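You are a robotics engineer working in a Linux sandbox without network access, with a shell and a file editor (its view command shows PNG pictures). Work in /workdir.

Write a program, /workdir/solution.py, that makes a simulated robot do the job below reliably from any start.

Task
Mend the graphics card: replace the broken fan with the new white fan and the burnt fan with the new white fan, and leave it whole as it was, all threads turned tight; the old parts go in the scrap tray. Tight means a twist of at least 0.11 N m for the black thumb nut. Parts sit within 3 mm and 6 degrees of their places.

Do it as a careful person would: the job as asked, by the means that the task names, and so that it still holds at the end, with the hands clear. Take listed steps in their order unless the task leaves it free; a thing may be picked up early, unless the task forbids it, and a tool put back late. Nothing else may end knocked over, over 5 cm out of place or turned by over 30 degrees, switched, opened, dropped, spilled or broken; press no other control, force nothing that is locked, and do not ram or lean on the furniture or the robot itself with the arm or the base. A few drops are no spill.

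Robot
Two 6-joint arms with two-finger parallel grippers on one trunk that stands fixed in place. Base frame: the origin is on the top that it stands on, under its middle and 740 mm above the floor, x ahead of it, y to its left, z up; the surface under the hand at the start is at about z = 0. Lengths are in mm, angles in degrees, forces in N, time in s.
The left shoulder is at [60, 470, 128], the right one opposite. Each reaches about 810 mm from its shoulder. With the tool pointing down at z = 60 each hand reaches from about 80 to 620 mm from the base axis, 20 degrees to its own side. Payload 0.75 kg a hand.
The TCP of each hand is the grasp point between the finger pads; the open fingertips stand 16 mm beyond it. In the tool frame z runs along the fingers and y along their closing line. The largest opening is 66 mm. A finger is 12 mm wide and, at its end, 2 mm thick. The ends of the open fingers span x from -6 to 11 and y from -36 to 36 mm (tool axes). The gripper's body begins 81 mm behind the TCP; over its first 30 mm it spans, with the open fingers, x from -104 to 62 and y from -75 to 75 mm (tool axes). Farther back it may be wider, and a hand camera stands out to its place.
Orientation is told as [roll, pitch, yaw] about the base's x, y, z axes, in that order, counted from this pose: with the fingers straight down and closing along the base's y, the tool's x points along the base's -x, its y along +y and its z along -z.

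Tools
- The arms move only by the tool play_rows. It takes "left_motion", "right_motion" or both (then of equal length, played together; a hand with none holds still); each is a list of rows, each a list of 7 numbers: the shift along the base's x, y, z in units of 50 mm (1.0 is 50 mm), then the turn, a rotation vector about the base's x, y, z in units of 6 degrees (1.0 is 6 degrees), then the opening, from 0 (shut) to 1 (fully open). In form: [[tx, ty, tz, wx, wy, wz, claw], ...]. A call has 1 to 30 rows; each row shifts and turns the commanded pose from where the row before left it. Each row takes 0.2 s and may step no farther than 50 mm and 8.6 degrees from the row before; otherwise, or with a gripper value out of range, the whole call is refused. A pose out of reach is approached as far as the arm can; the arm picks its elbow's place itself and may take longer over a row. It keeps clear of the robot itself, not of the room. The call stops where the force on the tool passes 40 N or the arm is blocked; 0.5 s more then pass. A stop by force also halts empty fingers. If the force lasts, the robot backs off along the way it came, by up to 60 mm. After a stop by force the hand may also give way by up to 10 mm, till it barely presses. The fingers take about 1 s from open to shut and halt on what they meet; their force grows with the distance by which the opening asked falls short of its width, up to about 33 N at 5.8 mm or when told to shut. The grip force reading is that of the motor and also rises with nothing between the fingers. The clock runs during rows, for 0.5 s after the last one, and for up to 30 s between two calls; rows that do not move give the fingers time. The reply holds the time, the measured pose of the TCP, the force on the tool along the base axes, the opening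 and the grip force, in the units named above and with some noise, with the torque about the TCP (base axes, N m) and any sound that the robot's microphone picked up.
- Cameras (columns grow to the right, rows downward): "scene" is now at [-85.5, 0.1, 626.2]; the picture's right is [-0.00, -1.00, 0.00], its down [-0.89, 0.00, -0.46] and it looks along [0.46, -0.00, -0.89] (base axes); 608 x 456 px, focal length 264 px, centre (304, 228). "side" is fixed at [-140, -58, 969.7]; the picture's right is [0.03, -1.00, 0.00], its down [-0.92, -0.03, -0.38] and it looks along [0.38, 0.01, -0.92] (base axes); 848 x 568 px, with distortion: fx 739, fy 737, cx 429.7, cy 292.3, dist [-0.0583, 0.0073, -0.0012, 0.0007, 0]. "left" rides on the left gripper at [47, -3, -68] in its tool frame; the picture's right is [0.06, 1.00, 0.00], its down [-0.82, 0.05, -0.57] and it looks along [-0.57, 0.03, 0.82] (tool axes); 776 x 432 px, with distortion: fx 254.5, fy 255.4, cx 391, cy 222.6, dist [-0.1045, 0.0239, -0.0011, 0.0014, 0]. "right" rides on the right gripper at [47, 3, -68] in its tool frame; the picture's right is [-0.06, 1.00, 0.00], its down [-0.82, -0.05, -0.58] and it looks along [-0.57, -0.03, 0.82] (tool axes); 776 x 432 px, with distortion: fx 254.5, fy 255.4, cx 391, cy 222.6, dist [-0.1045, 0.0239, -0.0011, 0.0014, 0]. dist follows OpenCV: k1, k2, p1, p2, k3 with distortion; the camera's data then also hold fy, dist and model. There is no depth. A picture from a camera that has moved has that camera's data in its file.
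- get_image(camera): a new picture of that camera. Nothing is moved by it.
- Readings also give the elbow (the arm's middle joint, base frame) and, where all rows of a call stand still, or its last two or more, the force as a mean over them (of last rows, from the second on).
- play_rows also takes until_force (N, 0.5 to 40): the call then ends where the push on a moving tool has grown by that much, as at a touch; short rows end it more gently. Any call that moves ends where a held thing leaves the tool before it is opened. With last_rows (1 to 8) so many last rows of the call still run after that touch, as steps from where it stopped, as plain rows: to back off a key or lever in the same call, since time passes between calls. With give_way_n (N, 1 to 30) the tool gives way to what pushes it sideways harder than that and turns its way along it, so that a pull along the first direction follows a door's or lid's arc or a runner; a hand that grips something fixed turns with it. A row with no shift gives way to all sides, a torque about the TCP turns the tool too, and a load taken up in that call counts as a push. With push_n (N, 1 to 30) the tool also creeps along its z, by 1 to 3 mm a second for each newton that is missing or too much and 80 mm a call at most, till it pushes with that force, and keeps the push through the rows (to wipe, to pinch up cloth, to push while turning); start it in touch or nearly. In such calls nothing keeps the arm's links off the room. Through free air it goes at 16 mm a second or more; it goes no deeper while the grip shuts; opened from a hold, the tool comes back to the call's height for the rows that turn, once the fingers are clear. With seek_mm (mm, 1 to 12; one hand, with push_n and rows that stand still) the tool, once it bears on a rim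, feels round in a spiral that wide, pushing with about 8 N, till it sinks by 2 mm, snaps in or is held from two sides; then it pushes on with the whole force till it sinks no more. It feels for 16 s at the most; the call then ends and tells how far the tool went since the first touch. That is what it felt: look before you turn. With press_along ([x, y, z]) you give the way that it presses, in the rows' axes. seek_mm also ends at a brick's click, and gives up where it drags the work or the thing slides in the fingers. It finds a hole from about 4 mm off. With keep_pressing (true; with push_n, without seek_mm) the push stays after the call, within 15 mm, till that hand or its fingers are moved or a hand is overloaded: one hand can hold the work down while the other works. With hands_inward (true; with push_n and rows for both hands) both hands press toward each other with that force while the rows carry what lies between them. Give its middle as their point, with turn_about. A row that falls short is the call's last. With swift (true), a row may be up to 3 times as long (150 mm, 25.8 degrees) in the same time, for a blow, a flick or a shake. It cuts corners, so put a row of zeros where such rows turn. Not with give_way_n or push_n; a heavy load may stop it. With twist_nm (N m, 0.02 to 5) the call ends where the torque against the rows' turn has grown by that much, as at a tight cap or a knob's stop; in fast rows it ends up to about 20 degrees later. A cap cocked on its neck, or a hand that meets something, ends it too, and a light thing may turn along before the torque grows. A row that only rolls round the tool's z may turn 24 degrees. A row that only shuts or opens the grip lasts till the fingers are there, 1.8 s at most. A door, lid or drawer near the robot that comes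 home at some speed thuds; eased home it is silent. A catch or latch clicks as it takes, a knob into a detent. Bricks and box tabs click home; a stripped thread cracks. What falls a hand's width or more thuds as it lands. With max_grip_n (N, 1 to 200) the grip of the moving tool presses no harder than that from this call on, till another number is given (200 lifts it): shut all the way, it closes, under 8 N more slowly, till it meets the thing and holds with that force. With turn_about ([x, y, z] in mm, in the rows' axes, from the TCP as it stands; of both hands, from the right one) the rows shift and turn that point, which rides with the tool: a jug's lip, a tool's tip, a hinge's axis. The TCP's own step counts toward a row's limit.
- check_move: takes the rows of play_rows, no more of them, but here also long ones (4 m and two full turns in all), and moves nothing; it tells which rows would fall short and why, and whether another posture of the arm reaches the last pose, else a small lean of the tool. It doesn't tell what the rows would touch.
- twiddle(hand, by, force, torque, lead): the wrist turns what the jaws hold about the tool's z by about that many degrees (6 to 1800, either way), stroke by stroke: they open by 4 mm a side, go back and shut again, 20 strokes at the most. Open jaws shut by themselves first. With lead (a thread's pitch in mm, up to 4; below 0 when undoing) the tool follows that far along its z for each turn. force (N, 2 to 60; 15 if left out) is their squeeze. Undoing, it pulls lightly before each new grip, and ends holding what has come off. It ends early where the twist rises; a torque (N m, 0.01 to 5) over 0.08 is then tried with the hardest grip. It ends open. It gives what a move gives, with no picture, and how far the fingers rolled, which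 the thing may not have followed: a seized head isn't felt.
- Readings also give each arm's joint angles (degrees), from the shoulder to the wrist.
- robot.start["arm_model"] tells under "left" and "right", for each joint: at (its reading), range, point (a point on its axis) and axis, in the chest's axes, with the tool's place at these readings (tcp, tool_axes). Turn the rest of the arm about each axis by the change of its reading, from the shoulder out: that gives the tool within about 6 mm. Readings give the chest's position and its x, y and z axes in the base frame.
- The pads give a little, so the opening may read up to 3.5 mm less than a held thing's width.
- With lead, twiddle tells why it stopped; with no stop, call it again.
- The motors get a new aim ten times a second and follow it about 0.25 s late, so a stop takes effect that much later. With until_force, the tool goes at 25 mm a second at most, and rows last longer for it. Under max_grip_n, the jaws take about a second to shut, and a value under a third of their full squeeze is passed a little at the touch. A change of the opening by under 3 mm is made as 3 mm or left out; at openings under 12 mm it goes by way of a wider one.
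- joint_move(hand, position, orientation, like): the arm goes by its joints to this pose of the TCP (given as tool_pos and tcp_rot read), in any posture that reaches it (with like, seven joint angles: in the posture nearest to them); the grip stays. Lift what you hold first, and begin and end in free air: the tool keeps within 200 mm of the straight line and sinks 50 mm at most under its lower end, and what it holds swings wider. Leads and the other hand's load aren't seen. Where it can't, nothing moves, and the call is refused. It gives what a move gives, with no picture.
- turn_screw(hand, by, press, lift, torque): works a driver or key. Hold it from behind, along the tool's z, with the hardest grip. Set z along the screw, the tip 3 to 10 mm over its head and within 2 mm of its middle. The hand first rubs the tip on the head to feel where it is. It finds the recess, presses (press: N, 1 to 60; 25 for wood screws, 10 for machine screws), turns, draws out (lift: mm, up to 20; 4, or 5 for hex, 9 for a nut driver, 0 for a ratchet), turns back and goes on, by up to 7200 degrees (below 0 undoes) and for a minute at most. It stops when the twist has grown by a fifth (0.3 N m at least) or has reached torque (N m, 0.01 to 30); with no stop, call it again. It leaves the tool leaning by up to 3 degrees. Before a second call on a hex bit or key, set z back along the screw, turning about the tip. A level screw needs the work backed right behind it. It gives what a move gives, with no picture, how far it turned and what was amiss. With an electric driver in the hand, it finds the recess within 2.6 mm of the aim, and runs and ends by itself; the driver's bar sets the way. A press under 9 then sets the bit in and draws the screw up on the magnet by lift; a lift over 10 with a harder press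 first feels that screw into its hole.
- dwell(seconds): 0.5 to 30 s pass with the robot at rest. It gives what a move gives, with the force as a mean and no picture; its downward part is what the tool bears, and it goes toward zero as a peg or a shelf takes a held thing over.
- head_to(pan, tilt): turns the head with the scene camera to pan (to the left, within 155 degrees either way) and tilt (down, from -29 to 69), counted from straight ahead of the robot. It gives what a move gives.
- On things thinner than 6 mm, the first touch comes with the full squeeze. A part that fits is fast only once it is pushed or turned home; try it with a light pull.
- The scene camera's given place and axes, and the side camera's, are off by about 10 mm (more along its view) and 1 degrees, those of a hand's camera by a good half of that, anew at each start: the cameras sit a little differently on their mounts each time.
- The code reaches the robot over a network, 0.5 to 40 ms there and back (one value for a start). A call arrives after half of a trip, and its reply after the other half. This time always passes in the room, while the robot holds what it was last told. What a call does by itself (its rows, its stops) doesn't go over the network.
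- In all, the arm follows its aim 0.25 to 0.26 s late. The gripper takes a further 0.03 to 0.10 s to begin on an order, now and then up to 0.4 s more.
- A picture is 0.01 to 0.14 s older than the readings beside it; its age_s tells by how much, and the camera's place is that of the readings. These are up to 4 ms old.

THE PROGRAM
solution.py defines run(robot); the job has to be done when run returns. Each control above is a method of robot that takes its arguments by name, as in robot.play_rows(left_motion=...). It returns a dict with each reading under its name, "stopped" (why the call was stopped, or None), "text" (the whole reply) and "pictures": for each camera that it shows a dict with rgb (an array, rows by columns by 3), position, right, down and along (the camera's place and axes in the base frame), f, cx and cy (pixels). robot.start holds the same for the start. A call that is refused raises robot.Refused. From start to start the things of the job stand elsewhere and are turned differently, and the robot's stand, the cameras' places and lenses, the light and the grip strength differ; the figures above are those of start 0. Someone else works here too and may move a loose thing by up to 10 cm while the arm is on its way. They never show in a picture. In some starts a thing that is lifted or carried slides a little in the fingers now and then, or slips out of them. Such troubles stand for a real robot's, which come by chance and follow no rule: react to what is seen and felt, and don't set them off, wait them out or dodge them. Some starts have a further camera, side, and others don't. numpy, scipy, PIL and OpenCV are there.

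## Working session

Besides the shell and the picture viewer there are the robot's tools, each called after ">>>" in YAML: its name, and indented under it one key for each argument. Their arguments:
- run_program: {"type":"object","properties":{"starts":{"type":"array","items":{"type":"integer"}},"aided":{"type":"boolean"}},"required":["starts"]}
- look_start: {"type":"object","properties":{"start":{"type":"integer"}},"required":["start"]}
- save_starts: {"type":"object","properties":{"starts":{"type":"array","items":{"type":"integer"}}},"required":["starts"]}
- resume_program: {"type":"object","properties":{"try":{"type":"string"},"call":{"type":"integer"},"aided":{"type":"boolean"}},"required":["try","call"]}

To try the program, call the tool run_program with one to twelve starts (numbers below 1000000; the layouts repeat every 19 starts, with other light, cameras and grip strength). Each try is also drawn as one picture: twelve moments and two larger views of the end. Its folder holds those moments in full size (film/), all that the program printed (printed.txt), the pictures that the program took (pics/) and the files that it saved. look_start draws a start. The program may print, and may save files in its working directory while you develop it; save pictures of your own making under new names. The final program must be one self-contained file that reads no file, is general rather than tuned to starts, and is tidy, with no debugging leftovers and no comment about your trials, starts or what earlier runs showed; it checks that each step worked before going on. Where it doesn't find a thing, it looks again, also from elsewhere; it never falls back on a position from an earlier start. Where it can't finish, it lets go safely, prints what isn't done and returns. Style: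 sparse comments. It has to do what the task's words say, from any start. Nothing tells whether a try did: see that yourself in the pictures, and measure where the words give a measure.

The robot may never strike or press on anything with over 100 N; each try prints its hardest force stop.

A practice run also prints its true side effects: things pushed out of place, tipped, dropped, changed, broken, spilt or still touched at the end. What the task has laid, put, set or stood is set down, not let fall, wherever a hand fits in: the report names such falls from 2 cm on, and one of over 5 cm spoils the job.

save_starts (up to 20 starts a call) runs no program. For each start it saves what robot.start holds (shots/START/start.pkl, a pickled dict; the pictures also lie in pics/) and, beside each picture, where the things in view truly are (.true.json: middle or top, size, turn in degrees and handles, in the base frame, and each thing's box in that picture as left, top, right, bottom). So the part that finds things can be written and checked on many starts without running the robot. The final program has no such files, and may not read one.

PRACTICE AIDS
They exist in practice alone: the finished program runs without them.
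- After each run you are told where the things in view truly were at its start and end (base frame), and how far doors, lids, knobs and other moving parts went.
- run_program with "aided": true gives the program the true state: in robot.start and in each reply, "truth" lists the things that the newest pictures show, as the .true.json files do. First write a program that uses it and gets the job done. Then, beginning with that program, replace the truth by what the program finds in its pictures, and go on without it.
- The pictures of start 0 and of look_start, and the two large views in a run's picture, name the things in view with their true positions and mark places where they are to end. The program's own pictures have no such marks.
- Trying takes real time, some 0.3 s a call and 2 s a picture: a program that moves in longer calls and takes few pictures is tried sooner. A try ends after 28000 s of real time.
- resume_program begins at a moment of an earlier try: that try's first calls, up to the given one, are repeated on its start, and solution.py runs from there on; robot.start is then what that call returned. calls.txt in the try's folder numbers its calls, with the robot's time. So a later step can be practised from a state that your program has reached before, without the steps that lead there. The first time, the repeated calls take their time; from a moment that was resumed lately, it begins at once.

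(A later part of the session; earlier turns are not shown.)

```bash
cd /workdir && cat src/e_job.py
```

```text
# ---------------------------------------------------------------- the job

class Job:
    def __init__(self, robot):
        self.robot = robot
        self.arms = [Arm(robot, 'left'), Arm(robot, 'right')]
        self.card, self.tray = Card(), Tray('scrap tray')
        self.shroud = Shroud('shroud', seat=flat(0, 0, SHROUD_Z))
        self.nuts = {x: Nut('thumb nut', seat=flat(x, 0, NUT_Z)) for x in STUDS}
        self.old, self.new, self.spots, self.slots = {}, {}, {}, [-38, 38]
        self.busy = None

    # Moving about

    def park(self, arm):
        arm.travel(down([300, np.sign(arm.shoulder[1]) * 440, 240]))

    def use(self, arm):
        if self.busy and self.busy is not arm:
            self.park(self.busy)
        self.busy = arm
        return arm

    def nearest(self, T):
        return min(self.arms, key=lambda arm: np.linalg.norm(T[:3, 3] - arm.shoulder))

    def holder(self, part):
        return next((arm for arm in self.arms if arm.held is part), None)

    def place_of(self, part):
        return level(part.T) if part.seat is None else level(self.card.T) @ part.seat

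    def back_off(self, arm):
        if not arm.held and arm.opening < .1:
            arm.grip(min(1, (arm.width + 14) / 66))
        arm.move(arm.within_reach(up(arm.at(), max(TRAVEL_Z - arm.at()[2, 3], 5))), step=10)
        if not arm.in_step:
            arm.sync()

    def attempt(self, step, *args):
        for tries_left in range(5, -1, -1):
            try:
                dev('STEP', step.__name__, *[a for a in args if np.isscalar(a)], 't', self.arms[0].r['time_s'], self.arms[1].r['time_s'])  #dev
                dev_state(self, step.__name__, args)  #dev
                return step(*args)
            except (Trouble, self.robot.Refused) as trouble:
                print(f'{step.__name__}: {trouble}')
                if self.busy:
                    with contextlib.suppress(Trouble, self.robot.Refused):
                        self.back_off(self.busy)
                if not tries_left:
                    raise Trouble(trouble)

    # Finding things

    def overview(self, turn=0):
        """A picture of the bench from the head, which looks from elsewhere at each turn."""
        self.use(None)
        if turn % 4 == 3 and 'side' in self.robot.start['pictures']:
            return View(self.robot.get_image(camera='side')['pictures']['side'])
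        self.robot.head_to(pan=(0, 20, -20, 0)[turn % 4], tilt=(63, 60, 60, 68)[turn % 4])
        picture = self.robot.get_image(camera='scene')['pictures']['scene']
        dev_picture(None, picture)  #dev
        return View(picture)

    def taken(self, thing, T):
        """Whether a like thing is known to be at that place."""
        parts = [*self.nuts.values(), *self.old.values(), *self.new.values()]
        places = [self.place_of(part) for part in parts if type(part) is type(thing) and part is not thing and part.T is not None]
        if isinstance(thing, Fan):
            places += [self.card.T @ seat for seat in self.card.fans.values()]
        if isinstance(thing, Tray):
            places += [self.card.T, self.place_of(self.shroud)]
        return any(apart(T, place) < 1.6 * thing.size[1] for place in places)

    def candidates(self, thing, view, camera, centre, span):
        """Places on the bench that look like the thing from afar, the likeliest first."""
        step = max(1.5, min(4, thing.size[1] / 10))
        found = match(view, inv(camera) @ centre, thing.far, span, thing.turns(50), step)
        dev('   candidates', thing.name, [(round(float(s), 2), (centre @ D)[:2, 3].round()) for s, D in found[:5]])  #dev
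        found = [(score - apart(D, np.eye(4)) / 1500, centre @ D) for score, D in found if score > thing.likeness]
        return [T for _, T in sorted(found, key=lambda item: -item[0]) if -120 < T[0, 3] < 420 and not self.taken(thing, T)]

    def search(self, arm, thing, centre, tried):
        """The next place to try for a thing that is not where it was; hand and head take turns to look."""
        turn = len(tried) - 1
        if turn % 2:
            view = self.overview(turn // 2)
            found = self.candidates(thing, view, view.T, centre, 130 + 70 * turn * thing.fallen)
        else:
            self.use(arm).travel(down([*centre[:2, 3], 250], arm.bearing(centre) + 15 * turn * arm.clockwise))
            found = self.candidates(thing, arm.picture(), arm.at() @ arm.mount, centre, 130)
        return next((T for T in found if all(apart(T, P) > 20 for P in tried)), centre)

    def sight(self, arm, thing, stand, opening=None, span=40):
        """Takes the hand to a stand, given in the thing's frame, till it sees the thing from there."""
        known, tried = level(thing.T), []
        for _ in range(10):
            self.use(arm).travel(up(level(thing.T) @ stand, 5 * len(tried)), opening)
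            if arm.look(thing, span, allowed=lambda T: not self.taken(thing, T)):
                known = level(thing.T)
                if apart(arm.at(), known @ stand) < 15:
                    return
            elif span < 40 or len(tried) > 5:
                break
            else:
                tried.append(thing.T)
                thing.T, arm.subject = self.search(arm, thing, known, tried), None
        thing.T = known
        raise Trouble(f'the {thing.name} is not to be seen')

    def sight_card(self, arm, x, side=0., z=135.):
        """Looks at the card along its length, with the place x in the clear part of the picture."""
        yaw = arm.handy_yaw(self.card.T, 180)
        self.sight(arm, self.card, flat(x, side, 0, yaw) @ down([12, 0, z]), None if arm.held else 1)

    def locate(self, arm, part, stand, opening, span=40):
        if part.seat is None:
            self.sight(arm, part, stand, opening, span)
        else:
            self.sight(arm, self.card, part.seat @ stand, opening, span)
            part.T = self.card.T @ part.seat

    def near_end(self, arm):
        return -np.sign(arm.outward(self.card.T) @ self.card.T[:3, 0])

    def free_side(self):
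        return 1 if self.card.T[0, 3] < 200 else -1

    # Getting ready

    def wake(self, arm):
        arm.sync()
        arm.move(arm.within_reach(up(arm.at(), 20)), opening=1)
        self.park(arm)
        for yaw in (30, -30, 60):
            if arm.calibrate():
                return
            arm.roll(yaw)
        raise Trouble('the fingers are not to be seen')

    def survey(self):
        bench = flat(200, 0, 0, -90)
        for turn in range(4):
            view = self.overview(turn)
            for thing in (self.card, self.tray):
                thing.T = next(iter(self.candidates(thing, view, view.T, bench, 560)), None)
                if thing.T is None:
                    break
            else:
                self.view, self.card_in_view = view, self.card.T
                return
        raise Trouble('the card and the scrap tray are not to be seen')

    def study_card(self, arm):
        """Views from several places tell the joints' offsets; the hubs' colours tell the bad fans."""
        for x, z in ((20, 200), (-30, 135), (90, 135), (50, 130)):
            self.sight_card(arm, x * self.near_end(arm), z=z)
        hubs = {x: hub_colour(arm.view, arm.seen(self.card.T @ seat)) for x, seat in self.card.fans.items()}
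        burnt = min(hubs, key=lambda x: hubs[x].sum())
        broken = min(set(hubs) - {burnt}, key=lambda x: blueness(hubs[x]))
        dev('   hubs', hubs, broken, burnt)  #dev
        self.old = {x: Fan(name, False, flat(x, 0, SEAT_Z)) for x, name in ((broken, 'broken fan'), (burnt, 'burnt fan'))}

    def choose_spots(self):
        """Clear places on the bench for the shroud and the nuts."""
        x, y = np.meshgrid(np.arange(-120, 420, 4.), np.arange(-560, 560, 4.), indexing='ij')
        shift = flat(*(self.card_in_view - self.card.T)[:2, 3])
        rgb, seen = self.view.read(inv(self.view.T) @ shift, x, y, 0)
        blue = blueness(cv2.GaussianBlur(rgb, (0, 0), .7))
        clear = seen & (blue > .4 * np.percentile(blue, 70))
        points = np.stack([x, y, 0 * x], -1)

        def block(T, size):
            clear[box(*np.moveaxis(apply(inv(T), points)[..., :2], -1, 0), *size[:2]) < 0] = False

        block(self.card.T, self.card.size)
        for part in (self.shroud, *self.nuts.values()):
            source = self.place_of(part)
            arm = self.nearest(source)
            room = 4 * ndimage.distance_transform_edt(np.pad(clear, 1))[1:-1, 1:-1]
            radius = np.hypot(x - arm.shoulder[0], y - arm.shoulder[1])
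            fair = (radius > 220) & (radius < 500) & (np.hypot(x, y) > 150) & (x < self.card.T[0, 3])
            options = []
            for yaw in range(-90, 90, 10):
                along = rot([0, 0, yaw])[:2, 0] * (part.size[0] - part.size[1]) / 4
                margin = np.min([ndimage.shift(room, s * along, order=1) for s in np.linspace(-1, 1, 7)], 0) - part.size[1]
                merit = np.minimum(margin, 45) - np.hypot(x - source[0, 3], y - source[1, 3]) / 25 - 1000 * ~fair
                i = np.unravel_index(merit.argmax(), merit.shape)
                options.append((merit[i], margin[i], flat(x[i], y[i], 0, yaw)))
            _, margin, spot = max(options, key=lambda option: option[0])
            dev('   spot', part.name, arm.hand, margin, spot[:2, 3], heading(spot))  #dev
            if margin < 10:
                raise Trouble(f'there is no room for the {part.name}')
            self.spots[part] = spot
            block(spot, part.size)

    # Picking up and setting down

    def least_pitch(self, arm, part, yaw, places):
        for pitch in sorted(range(-40, 41), key=abs):
            if all(arm.stretch(up(T @ part.grip(yaw, pitch), 12)) < REACH for T in places):
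                return pitch
        return 90

    def opening_for(self, part):
        return min(1, (part.width + part.room) / 66)

    def come_over(self, arm, part, yaw):
        if part.seat is not None:
            self.sight_card(arm, np.clip(part.seat[0, 3], -72, 72) if self.card.covered else 0)
        else:
            self.sight(arm, part, flat(0, 0, 0, yaw) @ down([10, 0, 115]), 1)

    def close_in(self, arm, part, grip):
        """Brings the open fingers round a part."""
        hover = part.size[2] - part.grip_z + 6
        self.locate(arm, part, up(grip, hover + 12), self.opening_for(part), 12)
        goal = level(part.T) @ grip
        arm.settle(arm.above(goal, hover), side=1, height=2)
        if arm.sink(hover) < .6:
            raise Trouble(f'the fingers meet something beside the {part.name}')
        arm.settle(goal)

    def pick(self, arm, part, grip):
        self.close_in(arm, part, grip)
        arm.grasp(part, grip)
        part.seat = None
        arm.lift(20)

    def put(self, arm, T, period=180):
        part = arm.held
        T = T @ flat(0, 0, 0, arm.handy_yaw(T @ inv(arm.hold), period))
        arm.travel(up(T @ inv(arm.hold), 50))
        arm.inspect()
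        arm.move(arm.above(T @ inv(arm.hold), 10), step=12)
        arm.touch_down(25)
        dev('   put', part.name, diff(arm.carried(), T))  #dev
        if arm.carried()[2, 3] > T[2, 3] + 7:
            raise Trouble(f'something lies under the {part.name}')
        arm.release(part.room - 4)
        part.T = flat(*part.T[:2, 3], T[2, 3], heading(part.T))
        arm.lift(20)

    # Taking apart

    def on_nut(self, arm, x):
        here = self.card.T @ flat(x, 0)
        return down(apply(here, [0, 0, 75.5 + TIP]), heading(arm.at()))

    def reach_nut(self, arm, x, angle):
        self.sight_card(arm, np.sign(x) * 72, z=150)
        self.sight_card(arm, np.sign(x) * 72, z=115)
        arm.move(up(self.on_nut(arm, x), 20), opening=.45)
        arm.roll_to(angle)
        arm.settle(arm.above(self.on_nut(arm, x), 12), side=1, height=2)
        arm.sink(12)

    def pinch_nut(self, arm, x, angle):
        if not arm.opening:
            arm.relax()
            arm.grip(.45)
        arm.roll_to(angle)
        arm.settle(self.on_nut(arm, x))
        arm.grip(0)
        arm.subject = None
        if abs(arm.width + 1.5 - Nut.width) > 2.5:
            raise Trouble('the fingers did not close on the thumb nut')

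    def comes_off(self, arm):
        """Light pulls, for as long as the nut gives."""
        low = arm.at()[2, 3]
        while arm.sink(-5.5) > .12:
            if arm.at()[2, 3] > low + 4.5:
                return True
        dev('   held fast', arm.at()[2, 3] - low)  #dev
        if arm.at()[2, 3] > low + 1:
            arm.touch_down(8)
        arm.relax()
        return False

    def unscrew(self, arm, x):
        nut = self.nuts[x]
        self.reach_nut(arm, x, 150)
        for _ in range(14):
            self.pinch_nut(arm, x, 150)
            hold = inv(arm.at()) @ self.card.T @ flat(x, 0, THREAD_Z - .4)
            if nut.turned > 1200:
                arm.sink(-1)
            arm.roll(-300)
            nut.turned += 300
            if nut.turned > 1500 and self.comes_off(arm):
                arm.held, arm.hold, nut.seat = nut, pose(DOWN, hold[:3, 3] * [1, 0, 1]), None
                dev('   off after', nut.turned)  #dev
                return arm.lift(15)
        raise Trouble('the thumb nut does not come off')

    def take_off_nut(self, x):
        nut = self.nuts[x]
        arm = self.use(self.nearest(self.card.T @ flat(x, 0)))
        if nut.seat is not None:
            self.unscrew(arm, x)
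        if arm.held:
            self.put(arm, self.spots[nut], 1)

    def take_off_shroud(self):
        arm, shroud = self.use(self.nearest(self.card.T)), self.shroud
        if not arm.held:
            yaw = arm.handy_yaw(self.place_of(shroud), 180)
            self.come_over(arm, shroud, yaw)
            self.pick(arm, shroud, shroud.grip(yaw))
        self.card.covered = False
        self.put(arm, self.spots[shroud])

    def scrap_fan(self, x):
        fan = self.old[x]
        if not self.holder(fan):
            options = []
            for arm, slot in itertools.product(self.arms, self.slots):
                source, target = self.place_of(fan), self.tray.T @ flat(slot, 0, 4)
                yaw = arm.handy_yaw(source, 180)
                target = target @ flat(0, 0, 0, arm.handy_yaw(target, 180) - yaw)
                options.append((self.least_pitch(arm, fan, yaw, [source, target]), arm, yaw, slot))
            pitch, arm, yaw, self.slot = min(options, key=lambda option: abs(option[0]))
            dev('   plan', arm.hand, pitch, self.slot)  #dev
            self.come_over(arm, fan, yaw)
            self.pick(arm, fan, fan.grip(yaw, pitch))
            self.card.fans.pop(x, None)
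        arm = self.holder(fan)
        yaw = arm.handy_yaw(self.tray.T, 180)
        self.sight(arm, self.tray, flat(0, 60 * -np.sign(self.tray.T[0, 1]), 0, yaw) @ down([0, 0, 150]))
        self.put(arm, self.tray.T @ flat(self.slot, 0, 4))
        self.slots.remove(self.slot)

    # Putting together

    def find_spare(self, fan):
        for turn in range(4):
            view = self.overview(turn)
            found = self.candidates(fan, view, view.T, flat(220, 300, 4, -90), 400)
            found = [T for T in found if box(*apply(inv(self.card.T), T[:3, 3])[:2], *self.card.size[:2]) > 0]
            if found:
                fan.T = max(found[:3 - len(self.new)], key=lambda T: apart(T, self.card.T))
                return
        raise Trouble('no new fan is to be seen')

    def pick_spare(self, fan, seat):
        arm = self.nearest(fan.T)
        self.come_over(arm, fan, arm.handy_yaw(fan.T, 90))
        turns = [flat(0, 0, 0, angle) for angle in (0, 90, 180, -90)]
        phases = [abs(blade_phase(arm.view, arm.seen(fan.T @ turn))) for turn in turns]
        dev('   phases', np.round(phases, 1))  #dev
        fan.T, arm.subject = fan.T @ turns[np.argmin(phases)], None
        target = self.card.T @ seat
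        yaw = arm.handy_yaw(target, 180)
        pitch = self.least_pitch(arm, fan, yaw, [fan.T, target])
        dev('   plan', arm.hand, pitch, heading(fan.T))  #dev
        self.pick(arm, fan, fan.grip(yaw, pitch))

    def height_over(self, arm, T):
        miss = diff(inv(T) @ arm.carried())
        dev('   over', miss)  #dev
        return miss[2]

    def ease_fan_in(self, arm, seat):
        """One corner goes into its bracket first and guides the rest."""
        corner = np.sign(arm.outward(seat) @ seat[:3, :2])
        tilted = seat @ twist([*-corner, 7.5, -2 * corner[1], 2 * corner[0], 0])
        arm.travel(up(tilted @ inv(arm.hold), 15))
        arm.inspect()
        arm.settle(tilted @ inv(arm.hold), height=1.2, tilt=.6, yaw=.3)
        arm.sink(self.height_over(arm, seat) - 2.5)
        way = seat[:3, :2] @ corner
        arm.lean(3 * way, 2.5)
        for _ in range(3):
            arm.lean(1.5 * way, 4)
            if self.height_over(arm, seat) < 2.4:
                return
        arm.relax()
        arm.lift(12)
        raise Trouble('the fan does not go into its seat')

    def fit_fan(self, x):
        seat = flat(x, 0, SEAT_Z)
        fan = self.new.setdefault(x, Fan('new fan', True))
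        if fan.T is None:
            self.find_spare(fan)
        if not self.holder(fan):
            self.pick_spare(fan, seat)
        arm = self.holder(fan)
        self.sight_card(arm, -x / 4, 70 * self.free_side(), 135)
        self.sight_card(arm, 0, 62 * self.free_side(), 110)
        self.ease_fan_in(arm, self.card.T @ seat)
        arm.release(12)
        arm.lift(20)
        self.sight_card(arm, x if x * self.near_end(arm) > 0 else x / 3, z=125)
        fan.T = self.card.T @ seat
        if not arm.look(fan, 12):
            raise Trouble('the new fan is not to be seen in its seat')
        miss = diff(inv(self.card.T @ seat) @ fan.T)
        dev('   fan miss', miss)  #dev
        if np.hypot(*miss[:2]) > 1.5 or miss[2] > 1.5 or np.linalg.norm(miss[3:]) > 3:
            raise Trouble('the new fan does not lie in its seat')
        fan.seat = self.card.fans[x] = seat @ twist(np.clip(miss, -.5, .5) * [1, 1, 0, 0, 0, 1])

    def put_on_shroud(self):
        arm, shroud = self.use(self.holder(self.shroud) or self.nearest(self.card.T)), self.shroud
        if not arm.held:
            yaw = arm.handy_yaw(self.card.T, 180)
            self.come_over(arm, shroud, yaw)
            self.pick(arm, shroud, shroud.grip(yaw))
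        for x in (-40, 40, 0):
            self.sight_card(arm, x, 95 * self.free_side(), 110)
        seat = self.card.T @ flat(0, 0, SHROUD_Z)
        arm.move(up(seat @ inv(arm.hold), 32))
        arm.inspect()
        arm.settle(arm.above(seat @ inv(arm.hold), 19), tilt=.6, yaw=.2)
        self.height_over(arm, seat)  #dev
        arm.sink(9)
        self.height_over(arm, seat)  #dev
        arm.touch_down(25)
        if self.height_over(arm, seat) > 2.5:
            arm.relax()
            arm.lift(20)
            raise Trouble('the shroud does not go over the studs')
        arm.release(8)
        arm.lift(20)
        self.card.covered, shroud.seat = True, flat(0, 0, SHROUD_Z)

    def start_nut(self, arm, x):
        nut = self.nuts[x]
        if not arm.held:
            yaw = arm.handy_yaw(nut.T, 1)
            self.come_over(arm, nut, yaw)
            self.pick(arm, nut, nut.grip(yaw))
        self.sight_card(arm, np.sign(x) * 72, z=150)
        self.sight_card(arm, np.sign(x) * 72, z=115)
        start = flat(*apply(self.card.T, [x, 0, THREAD_Z]), heading(arm.carried()))
        arm.move(up(start @ inv(arm.hold), 14))
        arm.inspect()
        for k in range(8):
            aim = flat(*rot([0, 0, 137 * k])[0] * .65 * np.sqrt(k)) @ start
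            arm.settle(arm.above(aim @ inv(arm.hold), 6.5), side=.5, yaw=2)
            self.height_over(arm, start)  #dev
            arm.touch_down(14)
            if self.height_over(arm, start) < 1.8:
                arm.roll_to(160)
                if not self.comes_off(arm):
                    arm.held, nut.seat, nut.turned = None, flat(x, 0, NUT_Z), 150
                    return
            arm.lift(8)
        raise Trouble('the thumb nut does not take the thread')

    def tighten(self, arm, x):
        """Whole strokes at first, then short steps with the twist read after each."""
        nut, idle, firm = self.nuts[x], [], 0
        while nut.turned < 3600:
            self.pinch_nut(arm, x, -150)
            stroke, extra = 0, .1 * firm
            while stroke < 285:
                by = 300 if nut.turned < 1400 else 5 if extra > .08 else 20
                arm.roll(by)
                stroke, nut.turned = stroke + by, nut.turned + by
                idle.append(arm.torque)
                extra = arm.torque - np.median(idle)
                firm = firm + 1 if extra > .12 else 0
                if extra > .07: dev('   twist', nut.turned, round(extra, 2), round(np.median(idle), 2))  #dev
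                if firm > 4 or firm > 1 and extra > .2:
                    return
        raise Trouble('the thumb nut does not get tight')

    def put_on_nut(self, x):
        arm = self.use(self.nearest(self.card.T @ flat(x, 0)))
        if self.nuts[x].seat is None:
            self.start_nut(arm, x)
        else:
            self.reach_nut(arm, x, -150)
        self.tighten(arm, x)
        arm.relax()
        arm.grip(.45)
        arm.lift(20)

    def mend(self):
        for arm in self.arms:
            self.attempt(self.wake, arm)
        self.attempt(self.survey)
        for arm in sorted(self.arms, key=lambda arm: arm is self.nearest(self.card.T @ flat(STUDS[0], 0))):
            self.attempt(self.study_card, arm)
        self.attempt(self.choose_spots)
        for x in STUDS:
            self.attempt(self.take_off_nut, x)
        self.attempt(self.take_off_shroud)
        for x in self.old:
            self.attempt(self.scrap_fan, x)
            self.attempt(self.fit_fan, x)
        self.attempt(self.put_on_shroud)
        for x in STUDS:
            self.attempt(self.put_on_nut, x)
        self.use(None)


def run(robot):
    Job(robot).mend()
```

```bash
cd /workdir && cat src/y_dev.py build.py ed.py dev2.py show.py lg.py; ls
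```

```text
import pickle, traceback, time
np.set_printoptions(precision=2, suppress=True, linewidth=200)
LOG, STATES, COUNT, LAST = [], [], [0], {}
VERBOSE = False
import builtins
OUT = open('dev.txt', 'w')
def dev(*a): builtins.print(*a, file=OUT, flush=True)
def print(*a): builtins.print(*a); dev('PRINT', *a)
def truth_of(r):
    t = r.get('truth'); t = t['things'] if isinstance(t, dict) else t
    return t or []
def dev_reply(arm, r):
    extra = [l for l in r['text'].split('\n') if not l.startswith(('left', 'right', 'chest', 'head', 'time_s', 'stops so far'))]
    if extra: dev('   TEXT', r['time_s'], ' | '.join(extra)[:300])
    f = np.linalg.norm(r[arm.hand + '_ft_force'])
    if f > 22: dev('   FORCE', r['time_s'], r[arm.hand + '_ft_force'])
    LAST['truth'] = truth_of(r)
def dev_picture(arm, picture):
    e = dict(call=COUNT[0], pic=dict(picture), truth=LAST.get('truth'))
    if arm: e.update(h=arm.hand, q=arm.q.copy(), w=arm.width, M=arm.mount, at=arm.at(), held=arm.held and arm.held.name, hold=arm.hold, off=arm.offsets.copy())
    LOG.append(e)
def dev_look(arm, thing, score, D, count, share, x, T):
    LOG[-1].update(thing=thing.name, T=T, at=arm.chain.fk(arm.q + arm.offsets + x[:6]))
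    dev('   look #%d %s %s s=%.2f' % (len(LOG) - 1, arm.hand, thing.name, score), diff(D)[[0, 1, 5]], count, '%.2f' % share, 'off', arm.offsets + x[:6], 'T', np.r_[T[:3, 3], heading(T), slant(T)])
class Counting:
    def __init__(s, robot): s._r = robot; s.start = robot.start; s.Refused = robot.Refused
    def __getattr__(s, k):
        f = getattr(s._r, k)
        def g(**kw):
            r = f(**kw); COUNT[0] += 1; return r
        return g
class P_(pickle.Pickler):
    def persistent_id(s, o):
        if isinstance(o, Counting): return 'robot'
        if isinstance(o, View): return 'view'
        if isinstance(o, type) and o.__name__ in ('Job', 'Arm', 'Chain', 'Card', 'Shroud', 'Fan', 'Nut', 'Tray'): return o.__name__
def dev_state(job, name, args):
    import io
    for a in job.arms: a.r = {k: v for k, v in a.r.items() if k != 'pictures'}
    b = io.BytesIO(); P_(b).dump((job, name, args)); STATES.append((COUNT[0], name, b.getvalue())); dev('   call', COUNT[0])
def dev_load(robot, run_name, call):
    import io, glob
    class U(pickle.Unpickler):
        def persistent_load(s, k): return robot if k == 'robot' else None if k == 'view' else globals()[k]
    d = glob.glob('/workdir/runs/%s*' % run_name)[0]
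    blob = [b for c, n, b in pickle.load(open(d + '/states.pkl', 'rb')) if c == call][-1]
    COUNT[0] = call
    job, name, args = U(io.BytesIO(blob)).load()
    return job, name, args
_run = run
def run(robot):
    robot = Counting(robot)
    try:
        if 'main' in globals(): main(robot)
        else: _run(robot)
    except Exception: print(traceback.format_exc())
    finally:
        for e in LOG: e['pic']['rgb'] = cv2.imencode('.png', np.asarray(e['pic']['rgb']))[1]
        pickle.dump(LOG, open('log.pkl', 'wb')); pickle.dump(STATES, open('states.pkl', 'wb'))
import sys, glob
mode = sys.argv[1] if len(sys.argv) > 1 else 'dev'
s = ''.join(open(f).read() for f in sorted(glob.glob('/workdir/src/[a-x]_*.py')))
if mode == 'final': s = ''.join(l for l in s.splitlines(True) if not l.rstrip().endswith('#dev'))
else:
    s += open('/workdir/src/y_dev.py').read()
    if mode != 'dev': s += open(mode).read()
open('/workdir/solution.py', 'w').write(s); compile(s, 's', 'exec')
def sub(f, a, b):
    f = '/workdir/src/' + f
    s = open(f).read(); assert s.count(a) == 1, (f, a, s.count(a)); open(f, 'w').write(s.replace(a, b))
def between(f, a, b, new):
    f = '/workdir/src/' + f
    s = open(f).read(); assert s.count(a) == 1, (a, s.count(a)); i = s.index(a); j = s.index(b, i + 1); open(f, 'w').write(s[:i] + new + s[j:])
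import pickle, json, glob, time
for f in sorted(glob.glob('/workdir/src/[a-x]_*.py')): exec(compile(open(f).read(), f, 'exec'))
np.set_printoptions(precision=2,suppress=True,linewidth=200)
def start(n): return pickle.load(open(f'/workdir/shots/{n}/start.pkl','rb'))
def true(n): return json.load(open(f'/workdir/shots/{n}/pics/000_side.true.json'))['things']
def draw(v, X, E, scale=2, col=(0,255,0), im=None):
    if im is None: im = cv2.resize(v.rgb[...,::-1].astype(np.uint8), None, fx=scale, fy=scale, interpolation=cv2.INTER_CUBIC)
    for p in (v.project(apply(X, E[:,:3]))+.5)*scale-.5:
        if abs(p).max()<5000: cv2.circle(im, tuple(int(round(x*16)) for x in p), 14, col, -1, cv2.LINE_AA, 4)
    return im

def log(run):
    d = sorted(glob.glob('/workdir/runs/%s*' % run))[-1]
    L = pickle.load(open(d + '/log.pkl', 'rb'))
    for e in L: e['pic']['rgb'] = cv2.imdecode(e['pic']['rgb'], 1)
    return L
def tile(ims, cols, name='a', w=None):
    w = w or 1552 // cols
    ims = [cv2.resize(i, (w, int(ims[0].shape[0] * w / ims[0].shape[1])), interpolation=cv2.INTER_AREA if i.shape[1] > w else cv2.INTER_CUBIC) for i in ims]
    while len(ims) % cols: ims.append(ims[0] * 0)
    cv2.imwrite('/workdir/v/%s.png' % name, np.vstack([np.hstack(ims[i:i + cols]) for i in range(0, len(ims), cols)]))
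def gam(im, g=.5): return (255 * (im / 255.) ** g).astype(np.uint8)
def label(im, t):
    im = im.copy(); cv2.putText(im, str(t), (5, 22), 0, .7, (0, 255, 0), 2); return im
import sys
exec(open('/workdir/dev2.py').read())
L = log(sys.argv[1]); idx = eval(sys.argv[2]); cols = int(sys.argv[3]) if len(sys.argv) > 3 else 3
tile([label(cv2.resize(L[i]['pic']['rgb'][..., ::-1], (776, 432)), i) for i in idx], cols)
import sys, re, glob
run, a, b = sys.argv[1], sys.argv[2], int(sys.argv[3])
skip = sys.argv[4].split(',') if len(sys.argv) > 4 else []
L = open(glob.glob('/workdir/runs/%s/dev.txt' % run)[0]).read().split('\n')
a, k = (a.split('@') + ['0'])[:2]
i = [i for i, l in enumerate(L) if a in l][int(k)]
for l in [l for l in L[i:] if not any(l.strip().startswith(s) for s in skip)][:b]:
    print(re.sub(r' +', ' ', l).replace('[ ', '[').replace(' ]', ']').replace('graphics card', 'card')[:200])
base.py
build.py
cams10.pkl
core.py
dev.py
dev2.py
ed.py
exp.py
fing.pkl
fing1.py
fing2.py
fing3.pkl
fing3.py
kin.py
lg.py
ortho.py
pics
runs
sheet.py
shots
show.py
solution.py
src
src_030
start0
t1.py
t2.py
t3.py
v
vis.py
```

View /workdir/start0/pics/000_side.png

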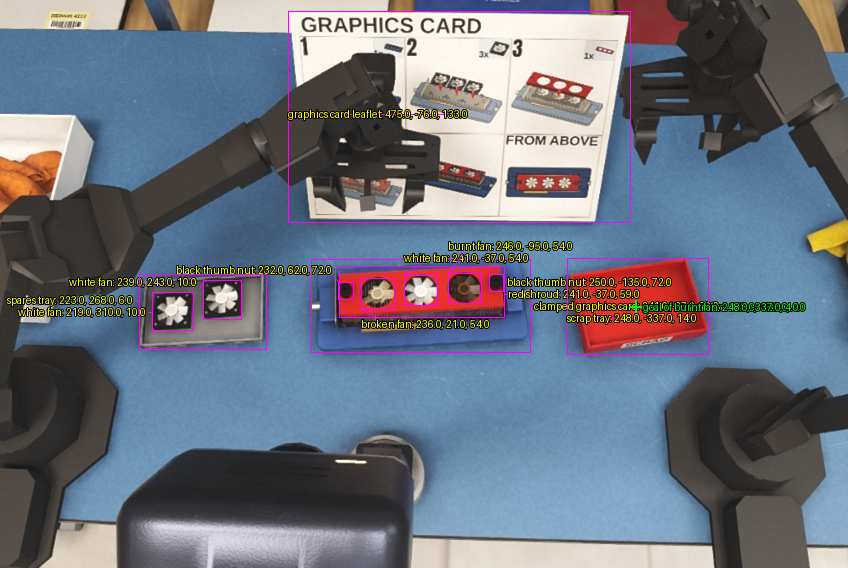

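```bash
cd /workdir && python3 lg.py 030_start8 'STEP wake' 400 'call,settle,mount' | head -230; ls runs | tail -20
```

```text
STEP wake t 0.0 0.0
STEP wake t 3.2 0.0
STEP survey t 3.2 6.4
 candidates card [(0.73, array([204., 148.])), (0.34, array([728., -292.])), (0.28, array([244., -164.])), (0.23, array([412., 72.])), (0.17, array([352., -48.]))]
 candidates scrap tray [(0.95, array([240., -156.])), (0.57, array([740., -236.])), (0.56, array([760., -352.])), (0.51, array([236., 124.])), (0.18, array([660., 4.]))]
STEP study_card t 3.2 6.4
 look #3 right card s=0.84 [-22. 24. 0.] 146 1.00 off [-0.34 -0.13 0.07 1.79 1.33 1.41] T [215.71 166.25 -0. -82.27 0.]
 look #4 right card s=0.84 [0. 0. 0.] 123 1.00 off [-0.39 -0.18 0.07 2.09 1.5 1.08] T [214.48 166. -0. -81.97 0.]
 look #5 right card s=0.79 [2. -2. 0.] 88 1.00 off [-0.45 -0.37 0.22 2.61 1.73 0.13] T [213.05 164.8 0. -81.13 0.]
 look #6 right card s=0.90 [0. 0. 0.] 195 1.00 off [-0.58 -0.3 0.21 2.77 1.72 -0.21] T [212.96 165.09 0. -80.91 0.]
 look #7 right card s=0.87 [2. 0. 0.] 187 1.00 off [-0.55 -0.28 0.14 2.85 1.79 -0.14] T [212.79 165.11 0. -80.94 0.]
 hubs {-58: array([210.82, 185.56, 138.29], dtype=float32), 0: array([236.36, 224.76, 207.88], dtype=float32), 58: array([128.59, 83.47, 54.85], dtype=float32)} -58 58
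STEP study_card t 3.2 18.3
 look #8 left card s=0.92 [12. 6. 2.] 169 1.00 off [0.06 0.44 0.26 -0.53 0.25 -0.] T [221.36 159.95 0. -78.94 0.]
 look #9 left card s=0.83 [-2. -2. 0.] 106 1.00 off [0.02 -0.35 0.91 -0.45 0.58 -1.29] T [217.67 164.57 0. -80.17 0.]
 look #10 left card s=0.89 [-2. 2. 0.] 193 1.00 off [0.12 -0.12 0.61 -0.39 0.85 -1.73] T [218.03 164.31 0. -80.67 0.]
 look #11 left card s=0.91 [0. 0. 0.] 185 1.00 off [0.11 -0.22 0.67 -0.47 0.94 -1.81] T [217.64 164.76 0. -80.76 0.]
 hubs {-58: array([230.2 , 203.54, 150.13], dtype=float32), 0: array([253.73, 242.56, 221.7], dtype=float32), 58: array([157.07, 113.06, 81.45], dtype=float32)} -58 58
STEP choose_spots t 30.3 22.9
 spot shroud left 46.17876864797606 [76. 180.] -80.0
 spot thumb nut left 45.405882034941776 [-8. 180.] -89.99999999999999
 spot thumb nut left 39.16637831516918 [152. -20.] -89.99999999999999
STEP take_off_nut -99 t 30.3 22.9
 look #12 left card s=0.91 [-2. 0. 0.] 200 1.00 off [0.12 -0.17 0.61 -0.47 0.96 -1.84] T [217.7 164.67 0. -80.81 0.]
 look #13 left card s=0.84 [-2. 0. 0.] 200 1.00 off [0.14 -0.23 0.61 -0.49 1.07 -1.83] T [217.47 164.8 0. -80.8 0.]
 held fast 0.08557487631088634
 held fast 0.283961657333748
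 off after 2400
 inspect thumb nut [-0.61 0.07 0.24 0.02 -0.01 -0.] 24 1.0
 put thumb nut [-0.95 -5.95 0.51 -1.24 0.27 -0.32]
STEP take_off_nut 99 t 146.9 22.9
 look #15 left card s=0.75 [0. -2. 0.] 66 0.99 off [0.15 -0.07 0.54 -0.49 0.9 -1.85] T [216.28 163.63 0. -80.46 0.]
 look #16 left card s=0.76 [-2. 2. -2.] 61 1.00 off [0.14 -0.13 0.55 -0.5 0.91 -1.85] T [216.22 163.91 0. -80.47 0.]
 held fast 0.09975500192967957
 held fast 0.10674837339223586
 off after 2400
 inspect thumb nut [-0.27 0.05 0.64 -0.01 -0.03 -0.] 21 1.0
 put thumb nut [0.35 -1.19 0.14 -0.62 -0.45 -0.79]
STEP take_off_shroud t 262.5 22.9
 look #18 left card s=0.88 [0. 0. 0.] 142 0.99 off [0.15 -0.14 0.55 -0.52 0.84 -1.85] T [217.13 163.86 0. -80.55 0.]
 look #19 left card s=0.88 [-2. 0. 0.] 141 1.00 off [0.2 -0.06 0.44 -0.64 0.96 -1.84] T [217.21 164.25 0. -80.58 0.]
 inspect shroud [0.45 0.07 -0.19 0.34 -0.12 0.35] 125 1.0
 FORCE 281.4 [0.4, 10.9, 21.5]
 put shroud [0.04 2.81 -0.1 0.73 -0.08 -0.43]
STEP scrap_fan -58 t 284.9 22.9
 plan left -12 -38
 look #21 left card s=0.97 [0.8 0. 0.] 115 0.99 off [0.2 -0.07 0.39 -0.62 1.01 -1.84] T [217.31 163.53 -0. -80.62 0.]
 look #22 left card s=0.90 [-0.8 0.8 0.] 147 0.97 off [0.29 0.03 0.23 -0.78 1.16 -1.93] T [217.7 163.62 -0. -80.73 0.]
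 look #23 left scrap tray s=0.83 [2. 10. 0.] 51 0.76 off [0.22 -0.31 0.32 -0.92 1.6 -1.94] T [249.44 -156.12 -0.15 -79.04 0.04]
 inspect broken fan [-0.45 0.01 0.13 -0.27 -0.12 0.17] 34 0.85
 put broken fan [2.38 -2.01 2.93 -0.67 -0.19 0.21]
STEP fit_fan -58 t 317.7 22.9
 candidates new fan [(1.07, array([217., 465.])), (1.04, array([205., 382.])), (0.92, array([228., 158.])), (0.41, array([192., 425.])), (0.37, array([55., 217.]))]
 look #26 left new fan s=0.96 [-27.3 -8.4 18.] 40 1.00 off [0.21 -0.34 0.36 -0.9 1.52 -1.93] T [231.34 490.11 4.15 -117.1 0.1]
 look #27 left new fan s=0.99 [0.7 0. 0.] 40 1.00 off [0.18 -0.28 0.28 -0.91 1.31 -1.95] T [232.77 489.91 4.46 -117.1 0.14]
 phases [11.9 0.9 13.8 24.8]
 plan left 0 -27.097880744181595
 look #28 left new fan s=0.99 [0.7 -0.7 0.] 40 1.00 off [0.19 -0.29 0.3 -0.91 1.28 -1.95] T [233. 489.27 4.53 -27.2 0.06]
 look #29 left card s=0.94 [-0.8 2.4 0.] 60 1.00 off [0.07 -0.09 0.35 -0.52 1.16 -1.97] T [217.61 164.8 -0. -80.56 0.]
 look #30 left card s=0.92 [0. 0. 0.] 40 1.00 off [0.08 -0.06 0.31 -0.56 1.23 -1.95] T [217.65 165.18 -0. -80.59 0.]
 inspect new fan [-0.23 0.02 -0.27 0.05 -0.2 -0.19] 35 0.88
 over [-1.16 -0.51 7.59 -1.89 1.6 0.06]
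 over [1.27 0.47 1.65 -1.9 1.8 -0.05]
 look #32 left card s=0.99 [0.8 0. 0.] 113 0.97 off [0.08 0.03 0.15 -0.58 1.38 -1.97] T [217.94 164.07 -0. -80.63 0.]
 look #33 left new fan s=0.96 [0. 0. 0.] 40 1.00 off [0.09 0.03 0.15 -0.58 1.38 -1.97] T [208.73 221.54 47.94 -80.51 0.02]
 fan miss [-0.2 0.27 -0.06 -0.02 0. 0.12]
STEP scrap_fan 58 t 354.1 22.9
 plan right -13 38
 look #34 right card s=0.87 [-1.6 -4.8 0.] 85 0.92 off [-1.04 -0.45 0.27 2.53 1.83 -0.35] T [219.41 163.6 -0. -80.64 0.]
 look #35 right card s=0.91 [-0.8 -0.8 0.] 145 0.95 off [-1.12 0.41 -1.37 2.49 2.72 -0.47] T [219.89 165.46 -0. -80.73 0.]
 look #36 right scrap tray s=0.85 [-14. 6. 0.] 95 1.00 off [-1.29 0.36 -0.94 2.61 2.33 -0.49] T [246.92 -138.3 0.05 -79.09 0.04]
 look #37 right scrap tray s=0.80 [-2. 4. 0.] 102 1.00 off [-1.23 0.37 -0.95 2.55 2.2 -0.51] T [247.33 -137.78 0.09 -79.19 0.05]
 inspect burnt fan [0.01 0. -0.38 0.08 -0.11 0.12] 34 0.85
 put burnt fan [-0.1 0.22 1.2 0.17 0.15 0.3]
STEP fit_fan 58 t 357.7 392.1
 candidates new fan [(1.03, array([207., 382.])), (0.93, array([218., 218.])), (0.91, array([228., 158.])), (0.37, array([55., 217.])), (0.36, array([403., -57.]))]
 look #40 left new fan s=0.99 [-25.2 -6.3 -45.] 40 1.00 off [0.08 0.01 0.16 -0.59 1.36 -1.96] T [220.52 404.81 4.13 179.78 0.14]
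 look #41 left new fan s=1.00 [0. 0.7 0.] 40 1.00 off [0.07 0.08 0.12 -0.68 1.34 -1.96] T [221. 404.71 4.43 179.75 0.16]
 phases [11.8 1. 13.9 24.7]
 plan left 0 -90.24912066163289
 look #42 left new fan s=0.99 [0. 0.7 0.] 40 1.00 off [0.07 0.06 0.11 -0.7 1.32 -1.96] T [221.55 404.69 4.29 -90.28 0.21]
 look #43 left card s=0.94 [0.8 -0.8 0.] 50 1.00 off [0.04 0.11 0.12 -0.55 1.28 -1.97] T [218.3 164.25 -0. -80.6 0.]
 look #44 left card s=0.96 [0. 0. 0.] 59 0.98 off [-0. 0.14 0.09 -0.5 1.24 -2.] T [218.18 163.82 -0. -80.59 0.]
 inspect new fan [-0.93 -0.01 -0.15 -0.41 -0.38 0.11] 36 0.9
 over [-0.78 -1.22 6.58 -2.53 1.82 0.1]
 over [0.78 0.17 1.46 -2.43 1.73 -0.11]
 look #46 left card s=0.92 [0. 0. 0.] 54 0.96 off [-0.01 0.11 0.11 -0.5 1.26 -2.] T [217.94 163.81 -0. -80.44 0.]
 look #47 left new fan s=0.99 [0.7 0. 0.] 40 1.00 off [-0. 0.11 0.1 -0.51 1.25 -2.] T [227.57 106.3 48.2 -80.49 0.21]
 fan miss [0.31 -0.05 0.21 -0.14 0.16 -0.05]
STEP put_on_shroud t 443.3 396.3
 look #48 left shroud s=0.90 [0. 0. 0.] 149 1.00 off [0.06 -0.03 0.38 -0.78 0.9 -1.99] T [77.48 181.51 0.67 -80.47 0.11]
 look #49 left shroud s=0.86 [-2. 0. 0.] 144 1.00 off [0.03 -0.01 0.29 -0.75 1.11 -2.] T [77.24 182.32 0.61 -80.45 0.12]
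 look #50 left card s=0.90 [-0.8 2.4 0.] 63 0.98 off [0.02 -0.02 0.27 -0.57 1.09 -2.] T [218.99 164.71 -0. -80.52 0.]
 look #51 left card s=0.88 [0. -0.8 0.] 43 0.98 off [-0.06 0.05 0.24 -0.64 1.1 -2.17] T [218.99 164.47 -0. -80.66 0.]
 look #52 left card s=0.91 [0. 0. 0.] 65 0.98 off [-0.06 0.03 0.2 -0.54 1.18 -2.21] T [218.82 164.54 -0. -80.67 0.]
 inspect shroud [-0.02 0.11 0.16 -0.71 -0.1 -0.01] 123 0.98
 over [0.21 0.28 19.45 0.86 -1.78 -0.01]
 over [1.01 -0.25 11.06 0.42 -1. 0.06]
 over [1.2 0.1 0.31 -0.34 -0.03 -0.27]
STEP put_on_nut -99 t 476.7 396.3
 look #54 left thumb nut s=0.74 [-1. 3. 0.] 9 0.25 off [-0.06 0.03 0.21 -0.53 1.18 -2.21] T [-7.2 172.47 0.03 -103.22 0.]
 NOT SEEN thumb nut [(0.74, array([-1., 3., 0.])), (0.05, array([40., 24., 0.])), (0.03, array([-39., 1., 0.]))]
 candidates thumb nut [(0.73, array([-7., 172.])), (0.45, array([35., 31.])), (0.22, array([-23., 44.])), (0.22, array([4., 56.])), (0.07, array([-66., 229.]))]
 look #56 left thumb nut s=0.75 [-1. 3. 0.] 32 0.89 off [-0.08 0.14 0.4 -0.57 1.1 -2.2] T [-8.9 172.67 1.31 -103.22 0.]
 look #57 left thumb nut s=0.79 [-5. 2. 0.] 14 0.39 off [-0.06 0.17 0.19 -0.54 0.99 -2.2] T [-8.68 173.39 1.64 -103.22 0.]
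 NOT SEEN thumb nut [(0.79, array([-5., 2., 0.]))]
PRINT put_on_nut: the thumb nut is not to be seen
STEP put_on_nut -99 t 486.3 396.3
 look #58 left thumb nut s=0.74 [-2. 3. 0.] 34 0.94 off [-0.08 0.19 0.45 -0.54 1.13 -2.2] T [-8.81 173.27 1.59 -103.22 0.]
 look #59 left thumb nut s=0.78 [-4. 2. 0.] 36 1.00 off [-0.07 0.06 0.44 -0.5 1.17 -2.21] T [-8.81 173.44 1.31 -103.22 0.]
 look #60 left card s=0.86 [-2. 0. 0.] 114 1.00 off [-0.09 -0.02 0.43 -0.55 0.95 -2.2] T [219.09 163.67 -0. -81.05 0.]
 look #61 left card s=0.75 [-2. 0. 0.] 108 1.00 off [-0.05 -0.02 0.4 -0.52 1.01 -2.21] T [218.73 163.82 -0. -81.05 0.]
 inspect thumb nut [-1.08 0.16 1.97 -0.02 -0.04 -0.] 21 1.0
 over [0.46 -0.1 6.11 0.67 -1.23 0.18]
 over [1.07 0.18 4.92 0.65 -1.13 -0.12]
 over [0.84 -0.59 6.81 0.58 -1.33 0.48]
 over [-0.42 -0.6 4.15 0.44 -0.74 0.17]
 over [-0.57 0.49 7.01 0.96 -1.22 -0.1]
 over [-0.18 0.66 5.22 0.85 -1.12 -0.21]
 over [0.8 0.62 5.8 0.86 -1.52 -0.31]
 over [1.72 1.12 5. 0.95 -1.62 -0.51]
 over [-0.32 -1.05 6.21 0.35 -1.34 -0.03]
 over [-1.78 -1.06 0.7 -0. -0.26 -0.44]
 held fast 0.18383591376237973
 twist 2170 0.08 0.1
 twist 2175 0.08 0.1
 twist 2180 0.17 0.1
 twist 2185 0.24 0.1
STEP put_on_nut 99 t 643.4 396.3
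 look #63 left thumb nut s=0.98 [0. 3. 0.] 36 1.00 off [-0.07 0.04 0.45 -0.66 1.07 -2.2] T [154.93 -19.98 0.01 -79.89 0.]
 look #64 left thumb nut s=1.00 [-3. 1. 0.] 32 0.89 off [-0.07 0.03 0.47 -0.67 1.23 -2.2] T [154.66 -18.55 -0.04 -79.89 0.]
PRINT put_on_nut: the hand does not get to its place
STEP put_on_nut 99 t 661.8 396.3
 look #65 left thumb nut s=0.98 [0. 2. 0.] 36 1.00 off [-0.06 0.02 0.51 -0.63 1.38 -2.19] T [154.47 -17.85 -0.09 -79.89 0.]
 look #66 left thumb nut s=1.02 [-3. 1. 0.] 35 0.97 off [-0.07 0.04 0.53 -0.64 1.42 -2.19] T [154.33 -17.3 -0.13 -79.89 0.]
 look #67 left card s=0.80 [-4. 0. 0.] 54 1.00 off [-0.08 0.03 0.47 -0.62 1.3 -2.19] T [217.96 166.36 -0. -80.69 0.]
 look #68 left card s=0.79 [0. 2. -2.] 48 1.00 off [-0.09 -0.01 0.41 -0.6 1.14 -2.19] T [218.3 165.49 -0. -80.69 0.]
 NOT SEEN card [(0.79, array([0., 2., -2.]))]
 candidates card [(0.87, array([218., 166.]))]
 look #70 left card s=0.79 [0. 2. -2.] 57 0.97 off [-0.09 -0.02 0.41 -0.66 1.16 -2.2] T [218.44 164.57 -0.01 -80.76 0.]
 inspect thumb nut [-0.26 0.07 0.29 -0.02 -0. -0.] 20 0.95
 over [0.02 -0. 5.49 0.98 -0.35 0.58]
 over [0.32 -0.05 4.29 0.98 -0.35 0.38]
 over [0.26 -0.29 6.58 1.08 -0.55 -0.01]
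 over [1.83 0.27 3.96 1.07 -0.75 -0.42]
 over [-0.56 0.44 5.95 0.05 -0.6 -0.04]
 over [0.62 0.92 4.13 0.16 -0.9 -0.15]
 over [1.14 0.92 5.91 0.29 -1.19 -0.04]
 over [2.11 1.37 4.21 0.28 -1.19 -0.15]
 over [0.08 -1.41 6.53 -0.34 -0.82 -0.06]
 over [0.63 -1.1 4.23 -0.34 -0.82 -0.06]
 over [-0.94 1.45 7.36 0.37 -0.58 0.47]
 over [0.7 1.69 4.06 0.35 -0.58 -0.14]
 over [1.23 -0.26 6.81 -0.11 -1.01 0.25]
 over [2.52 -0.87 4.02 -0.34 -0.92 -0.36]
 over [-1.18 -0.77 6.38 -0.17 -0.21 -0.04]
 over [-1.78 0.23 -0.11 -0.24 0.89 -0.54]
 held fast 0.0496171847878486
PRINT put_on_nut: the fingers did not close on the thumb nut
STEP put_on_nut 99 t 871.0 396.3
 look #72 left card s=0.78 [-4. -4. -2.] 81 1.00 off [-0.01 0. 0.4 -1.01 0.89 -2.18] T [215.54 165.88 -0.01 -82.9 0.]
 look #73 left card s=0.78 [-2. 0. 0.] 61 1.00 off [-0.06 0.01 0.36 -0.94 0.87 -2.2] T [215.11 165.91 -0.01 -82.88 0.]
 twist 2330 0.2 0.08
 twist 2335 0.21 0.08

026_start0
027_start0
027_start21
028_start1
028_start16
028_start4
028_start7
029_start7
030_start10
030_start12
030_start18
030_start2
030_start3
030_start5
030_start6
030_start8
031_start12
032_start8
033_start8
034_start8
```

```bash
cd /workdir && python3 lg.py 030_start5 'STEP put_on_shroud' 70 'call,look' | head -48; echo; python3 lg.py 030_start12 'STEP fit_fan' 70 'call,look,settle,cand' | head -50; grep -h "over \[" runs/030_start*/dev.txt | wc -l
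```

```text
STEP put_on_shroud t 508.9 422.7
 settle 3 [-0.29 0.78 0.1 0.01 0.42 -0.39]
 settle 2 [0.3 -0.45 -0.48 -0.3 0.13 -0.09]
 inspect shroud [0.19 -0.07 -0.1 0.27 0.02 0.17] 127 0.98
 settle 9 [-0.27 0.18 0.67 0.28 0.05 -0.1]
 over [-0.21 -0.29 19.57 0.13 1.94 -0.1]
 over [-1.05 -0.39 15.47 0.04 1.73 0.31]
 over [-0.8 -0.71 10.76 -0.05 1.33 0.31]
PRINT put_on_shroud: the shroud does not go over the studs
STEP put_on_shroud t 513.5 554.1
 inspect shroud [0. 0.02 0.06 0.1 0.11 -0.] 127 0.99
 settle 1 [0.43 -0.1 0.27 -0.01 -0.07 -0.09]
 over [0. 0.45 19.19 0.29 1.66 -0.08]
 over [-0.49 1.11 13.2 0.39 1.37 -0.07]
 over [-0.54 1.03 3.93 0.61 0.78 -0.06]
PRINT put_on_shroud: the shroud does not go over the studs
STEP put_on_shroud t 513.5 571.3
 inspect shroud [0.01 -0. -0.01 0.04 -0.07 0.] 127 0.99
 settle 9 [-0.28 0.44 0.61 -0.27 0.84 -0.01]
 over [-0.45 -0.34 19.55 -0.6 1.33 -0.02]
 over [-1.17 -0.25 13.56 -0.69 0.92 -0.01]
 over [-0.83 0.82 8.57 -0.57 0.43 0.09]
PRINT put_on_shroud: the shroud does not go over the studs
STEP put_on_shroud t 513.5 594.6
 inspect shroud [0.01 0.01 0.04 -0.01 0.35 -0.] 127 1.0
 settle 5 [-0.38 0.42 0.34 -0.05 0.47 0.02]
 over [-0.43 -0.43 19.26 -0.25 1.58 0.02]
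 over [0.08 -0.24 10.57 -0.42 0.77 0.12]
 over [-0.74 0.24 1.58 -0.5 0.26 0.23]
STEP put_on_nut -99 t 513.5 614.8
 settle 1 [-0.27 0.68 -0.15 0.29 0.1 -0.03]
 settle 2 [-0.12 -0.36 0.61 -0.22 0.08 0.4]
 inspect thumb nut [-0.32 -0.03 1.07 -0. -0.03 -0.] 22 1.0
 settle 3 [0.21 0.31 0.68 -0.42 -0.22 0.06]
 over [-0.18 0.25 7.18 0.51 -1.05 0.06]
 over [-0.03 0.45 1.09 0.28 -0.46 -0.2]
 held fast -0.09074440111925242
 settle 4 [-0.35 -0.2 -0.14 0. -0.25 -0.04]
 settle 3 [-0.19 0.34 -0.16 0.33 -0.87 0.05]
 settle 3 [-0.09 0.53 0.03 0.29 -0.41 0.11]
 settle 1 [-0.56 -0.15 -0.16 0.2 -0.46 -0.21]
 settle 1 [0.01 -0.08 0.03 0.16 -0.72 0.07]
 settle 1 [0.47 0.2 0.03 0.16 -0.96 0.05]
 settle 4 [0.26 -0.06 0.1 0.22 -1. 0.28]
 twist 2190 0.24 0.09
 twist 2195 0.27 0.09
STEP put_on_nut 99 t 744.3 618.5
 settle 1 [-0.01 -0.91 -0.54 -0.12 -0.04 -0.5]

STEP fit_fan -58 t 306.7 336.3
 phases [11.9 1. 13.8 24.8]
 plan left 0 -91.10310161354649
 inspect new fan [0.32 0.03 3.54 -0.01 -0.18 -0.02] 31 0.78
 over [-1.55 -0.84 7.41 -2.06 1.89 0.24]
 over [-0.76 0.68 1.17 -1.84 2.09 0.07]
 fan miss [-0.21 0.13 -0.96 0.03 0.05 0.05]
STEP scrap_fan 58 t 375.4 340.6
 plan right 0 38
 inspect burnt fan [0.02 0.05 -0.08 0.37 0.03 -0.07] 33 0.82
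 put burnt fan [1.09 1.17 0.54 0.24 -0.4 0.18]
STEP fit_fan 58 t 379.4 407.5
 phases [11.8 1. 13.9 24.7]
 plan left 0 -91.03316206102241
 inspect new fan [0.04 0.01 -0.07 -0.12 -0.3 0.14] 31 0.78
 over [-1.06 -1.15 7.76 -2.36 2.64 0.24]
 over [0.58 0.79 3.04 -2.14 2.73 -0.06]
 over [0.58 0.79 3.04 -2.14 2.73 -0.06]
 over [0.58 0.79 3.04 -2.14 2.73 -0.06]
PRINT fit_fan: the fan does not go into its seat
STEP fit_fan 58 t 455.8 411.9
 inspect new fan [0.16 0.01 -0.02 -0. -0.53 -0.08] 33 0.82
 over [-1. -1.35 6.45 -2.46 1.84 0.14]
 over [0.52 0.82 2.6 -2.14 1.63 -0.25]
 over [0.51 0.92 2.6 -2.14 1.63 -0.25]
 over [0.51 0.92 2.6 -2.14 1.63 -0.25]
PRINT fit_fan: the fan does not go into its seat
STEP fit_fan 58 t 478.4 411.9
 inspect new fan [-0.12 -0.01 0. -0.05 0.15 0.01] 32 0.8
 over [-0.62 -0.71 6.32 -1.65 2.19 0.16]
 over [1.1 0.83 2.65 -1.13 1.78 -0.13]
 over [1.1 0.83 2.65 -1.13 1.78 -0.13]
 over [1.1 0.83 2.65 -1.13 1.78 -0.13]
PRINT fit_fan: the fan does not go into its seat
STEP fit_fan 58 t 498.9 411.9
 inspect new fan [0.12 -0.01 -0.01 -0.04 -0.52 -0.04] 32 0.8
 over [-1.07 -0.67 7.49 -1.73 2.22 0.26]
 over [0.84 0.73 3.05 -1.42 1.91 -0.13]
 over [0.8 0.76 3.04 -1.32 2.01 -0.14]
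 over [0.81 0.66 2.94 -1.32 2.01 -0.14]
PRINT fit_fan: the fan does not go into its seat
STEP fit_fan 58 t 520.2 411.9
 inspect new fan [0.12 0.02 -0.11 -0.02 -0.08 -0.08] 31 0.78
 over [-0.58 -1.33 7.27 -2.1 2.51 0.13]
 over [0.96 0.62 3.73 -1.79 2.3 0.03]
 over [0.96 0.62 3.73 -1.79 2.3 0.03]
 over [0.96 0.63 3.63 -1.79 2.3 -0.07]
PRINT fit_fan: the fan does not go into its seat
STEP fit_fan 58 t 539.3 411.9
 inspect new fan [-0.08 -0.02 0.06 0.01 -0.5 0.06] 32 0.8
137
```

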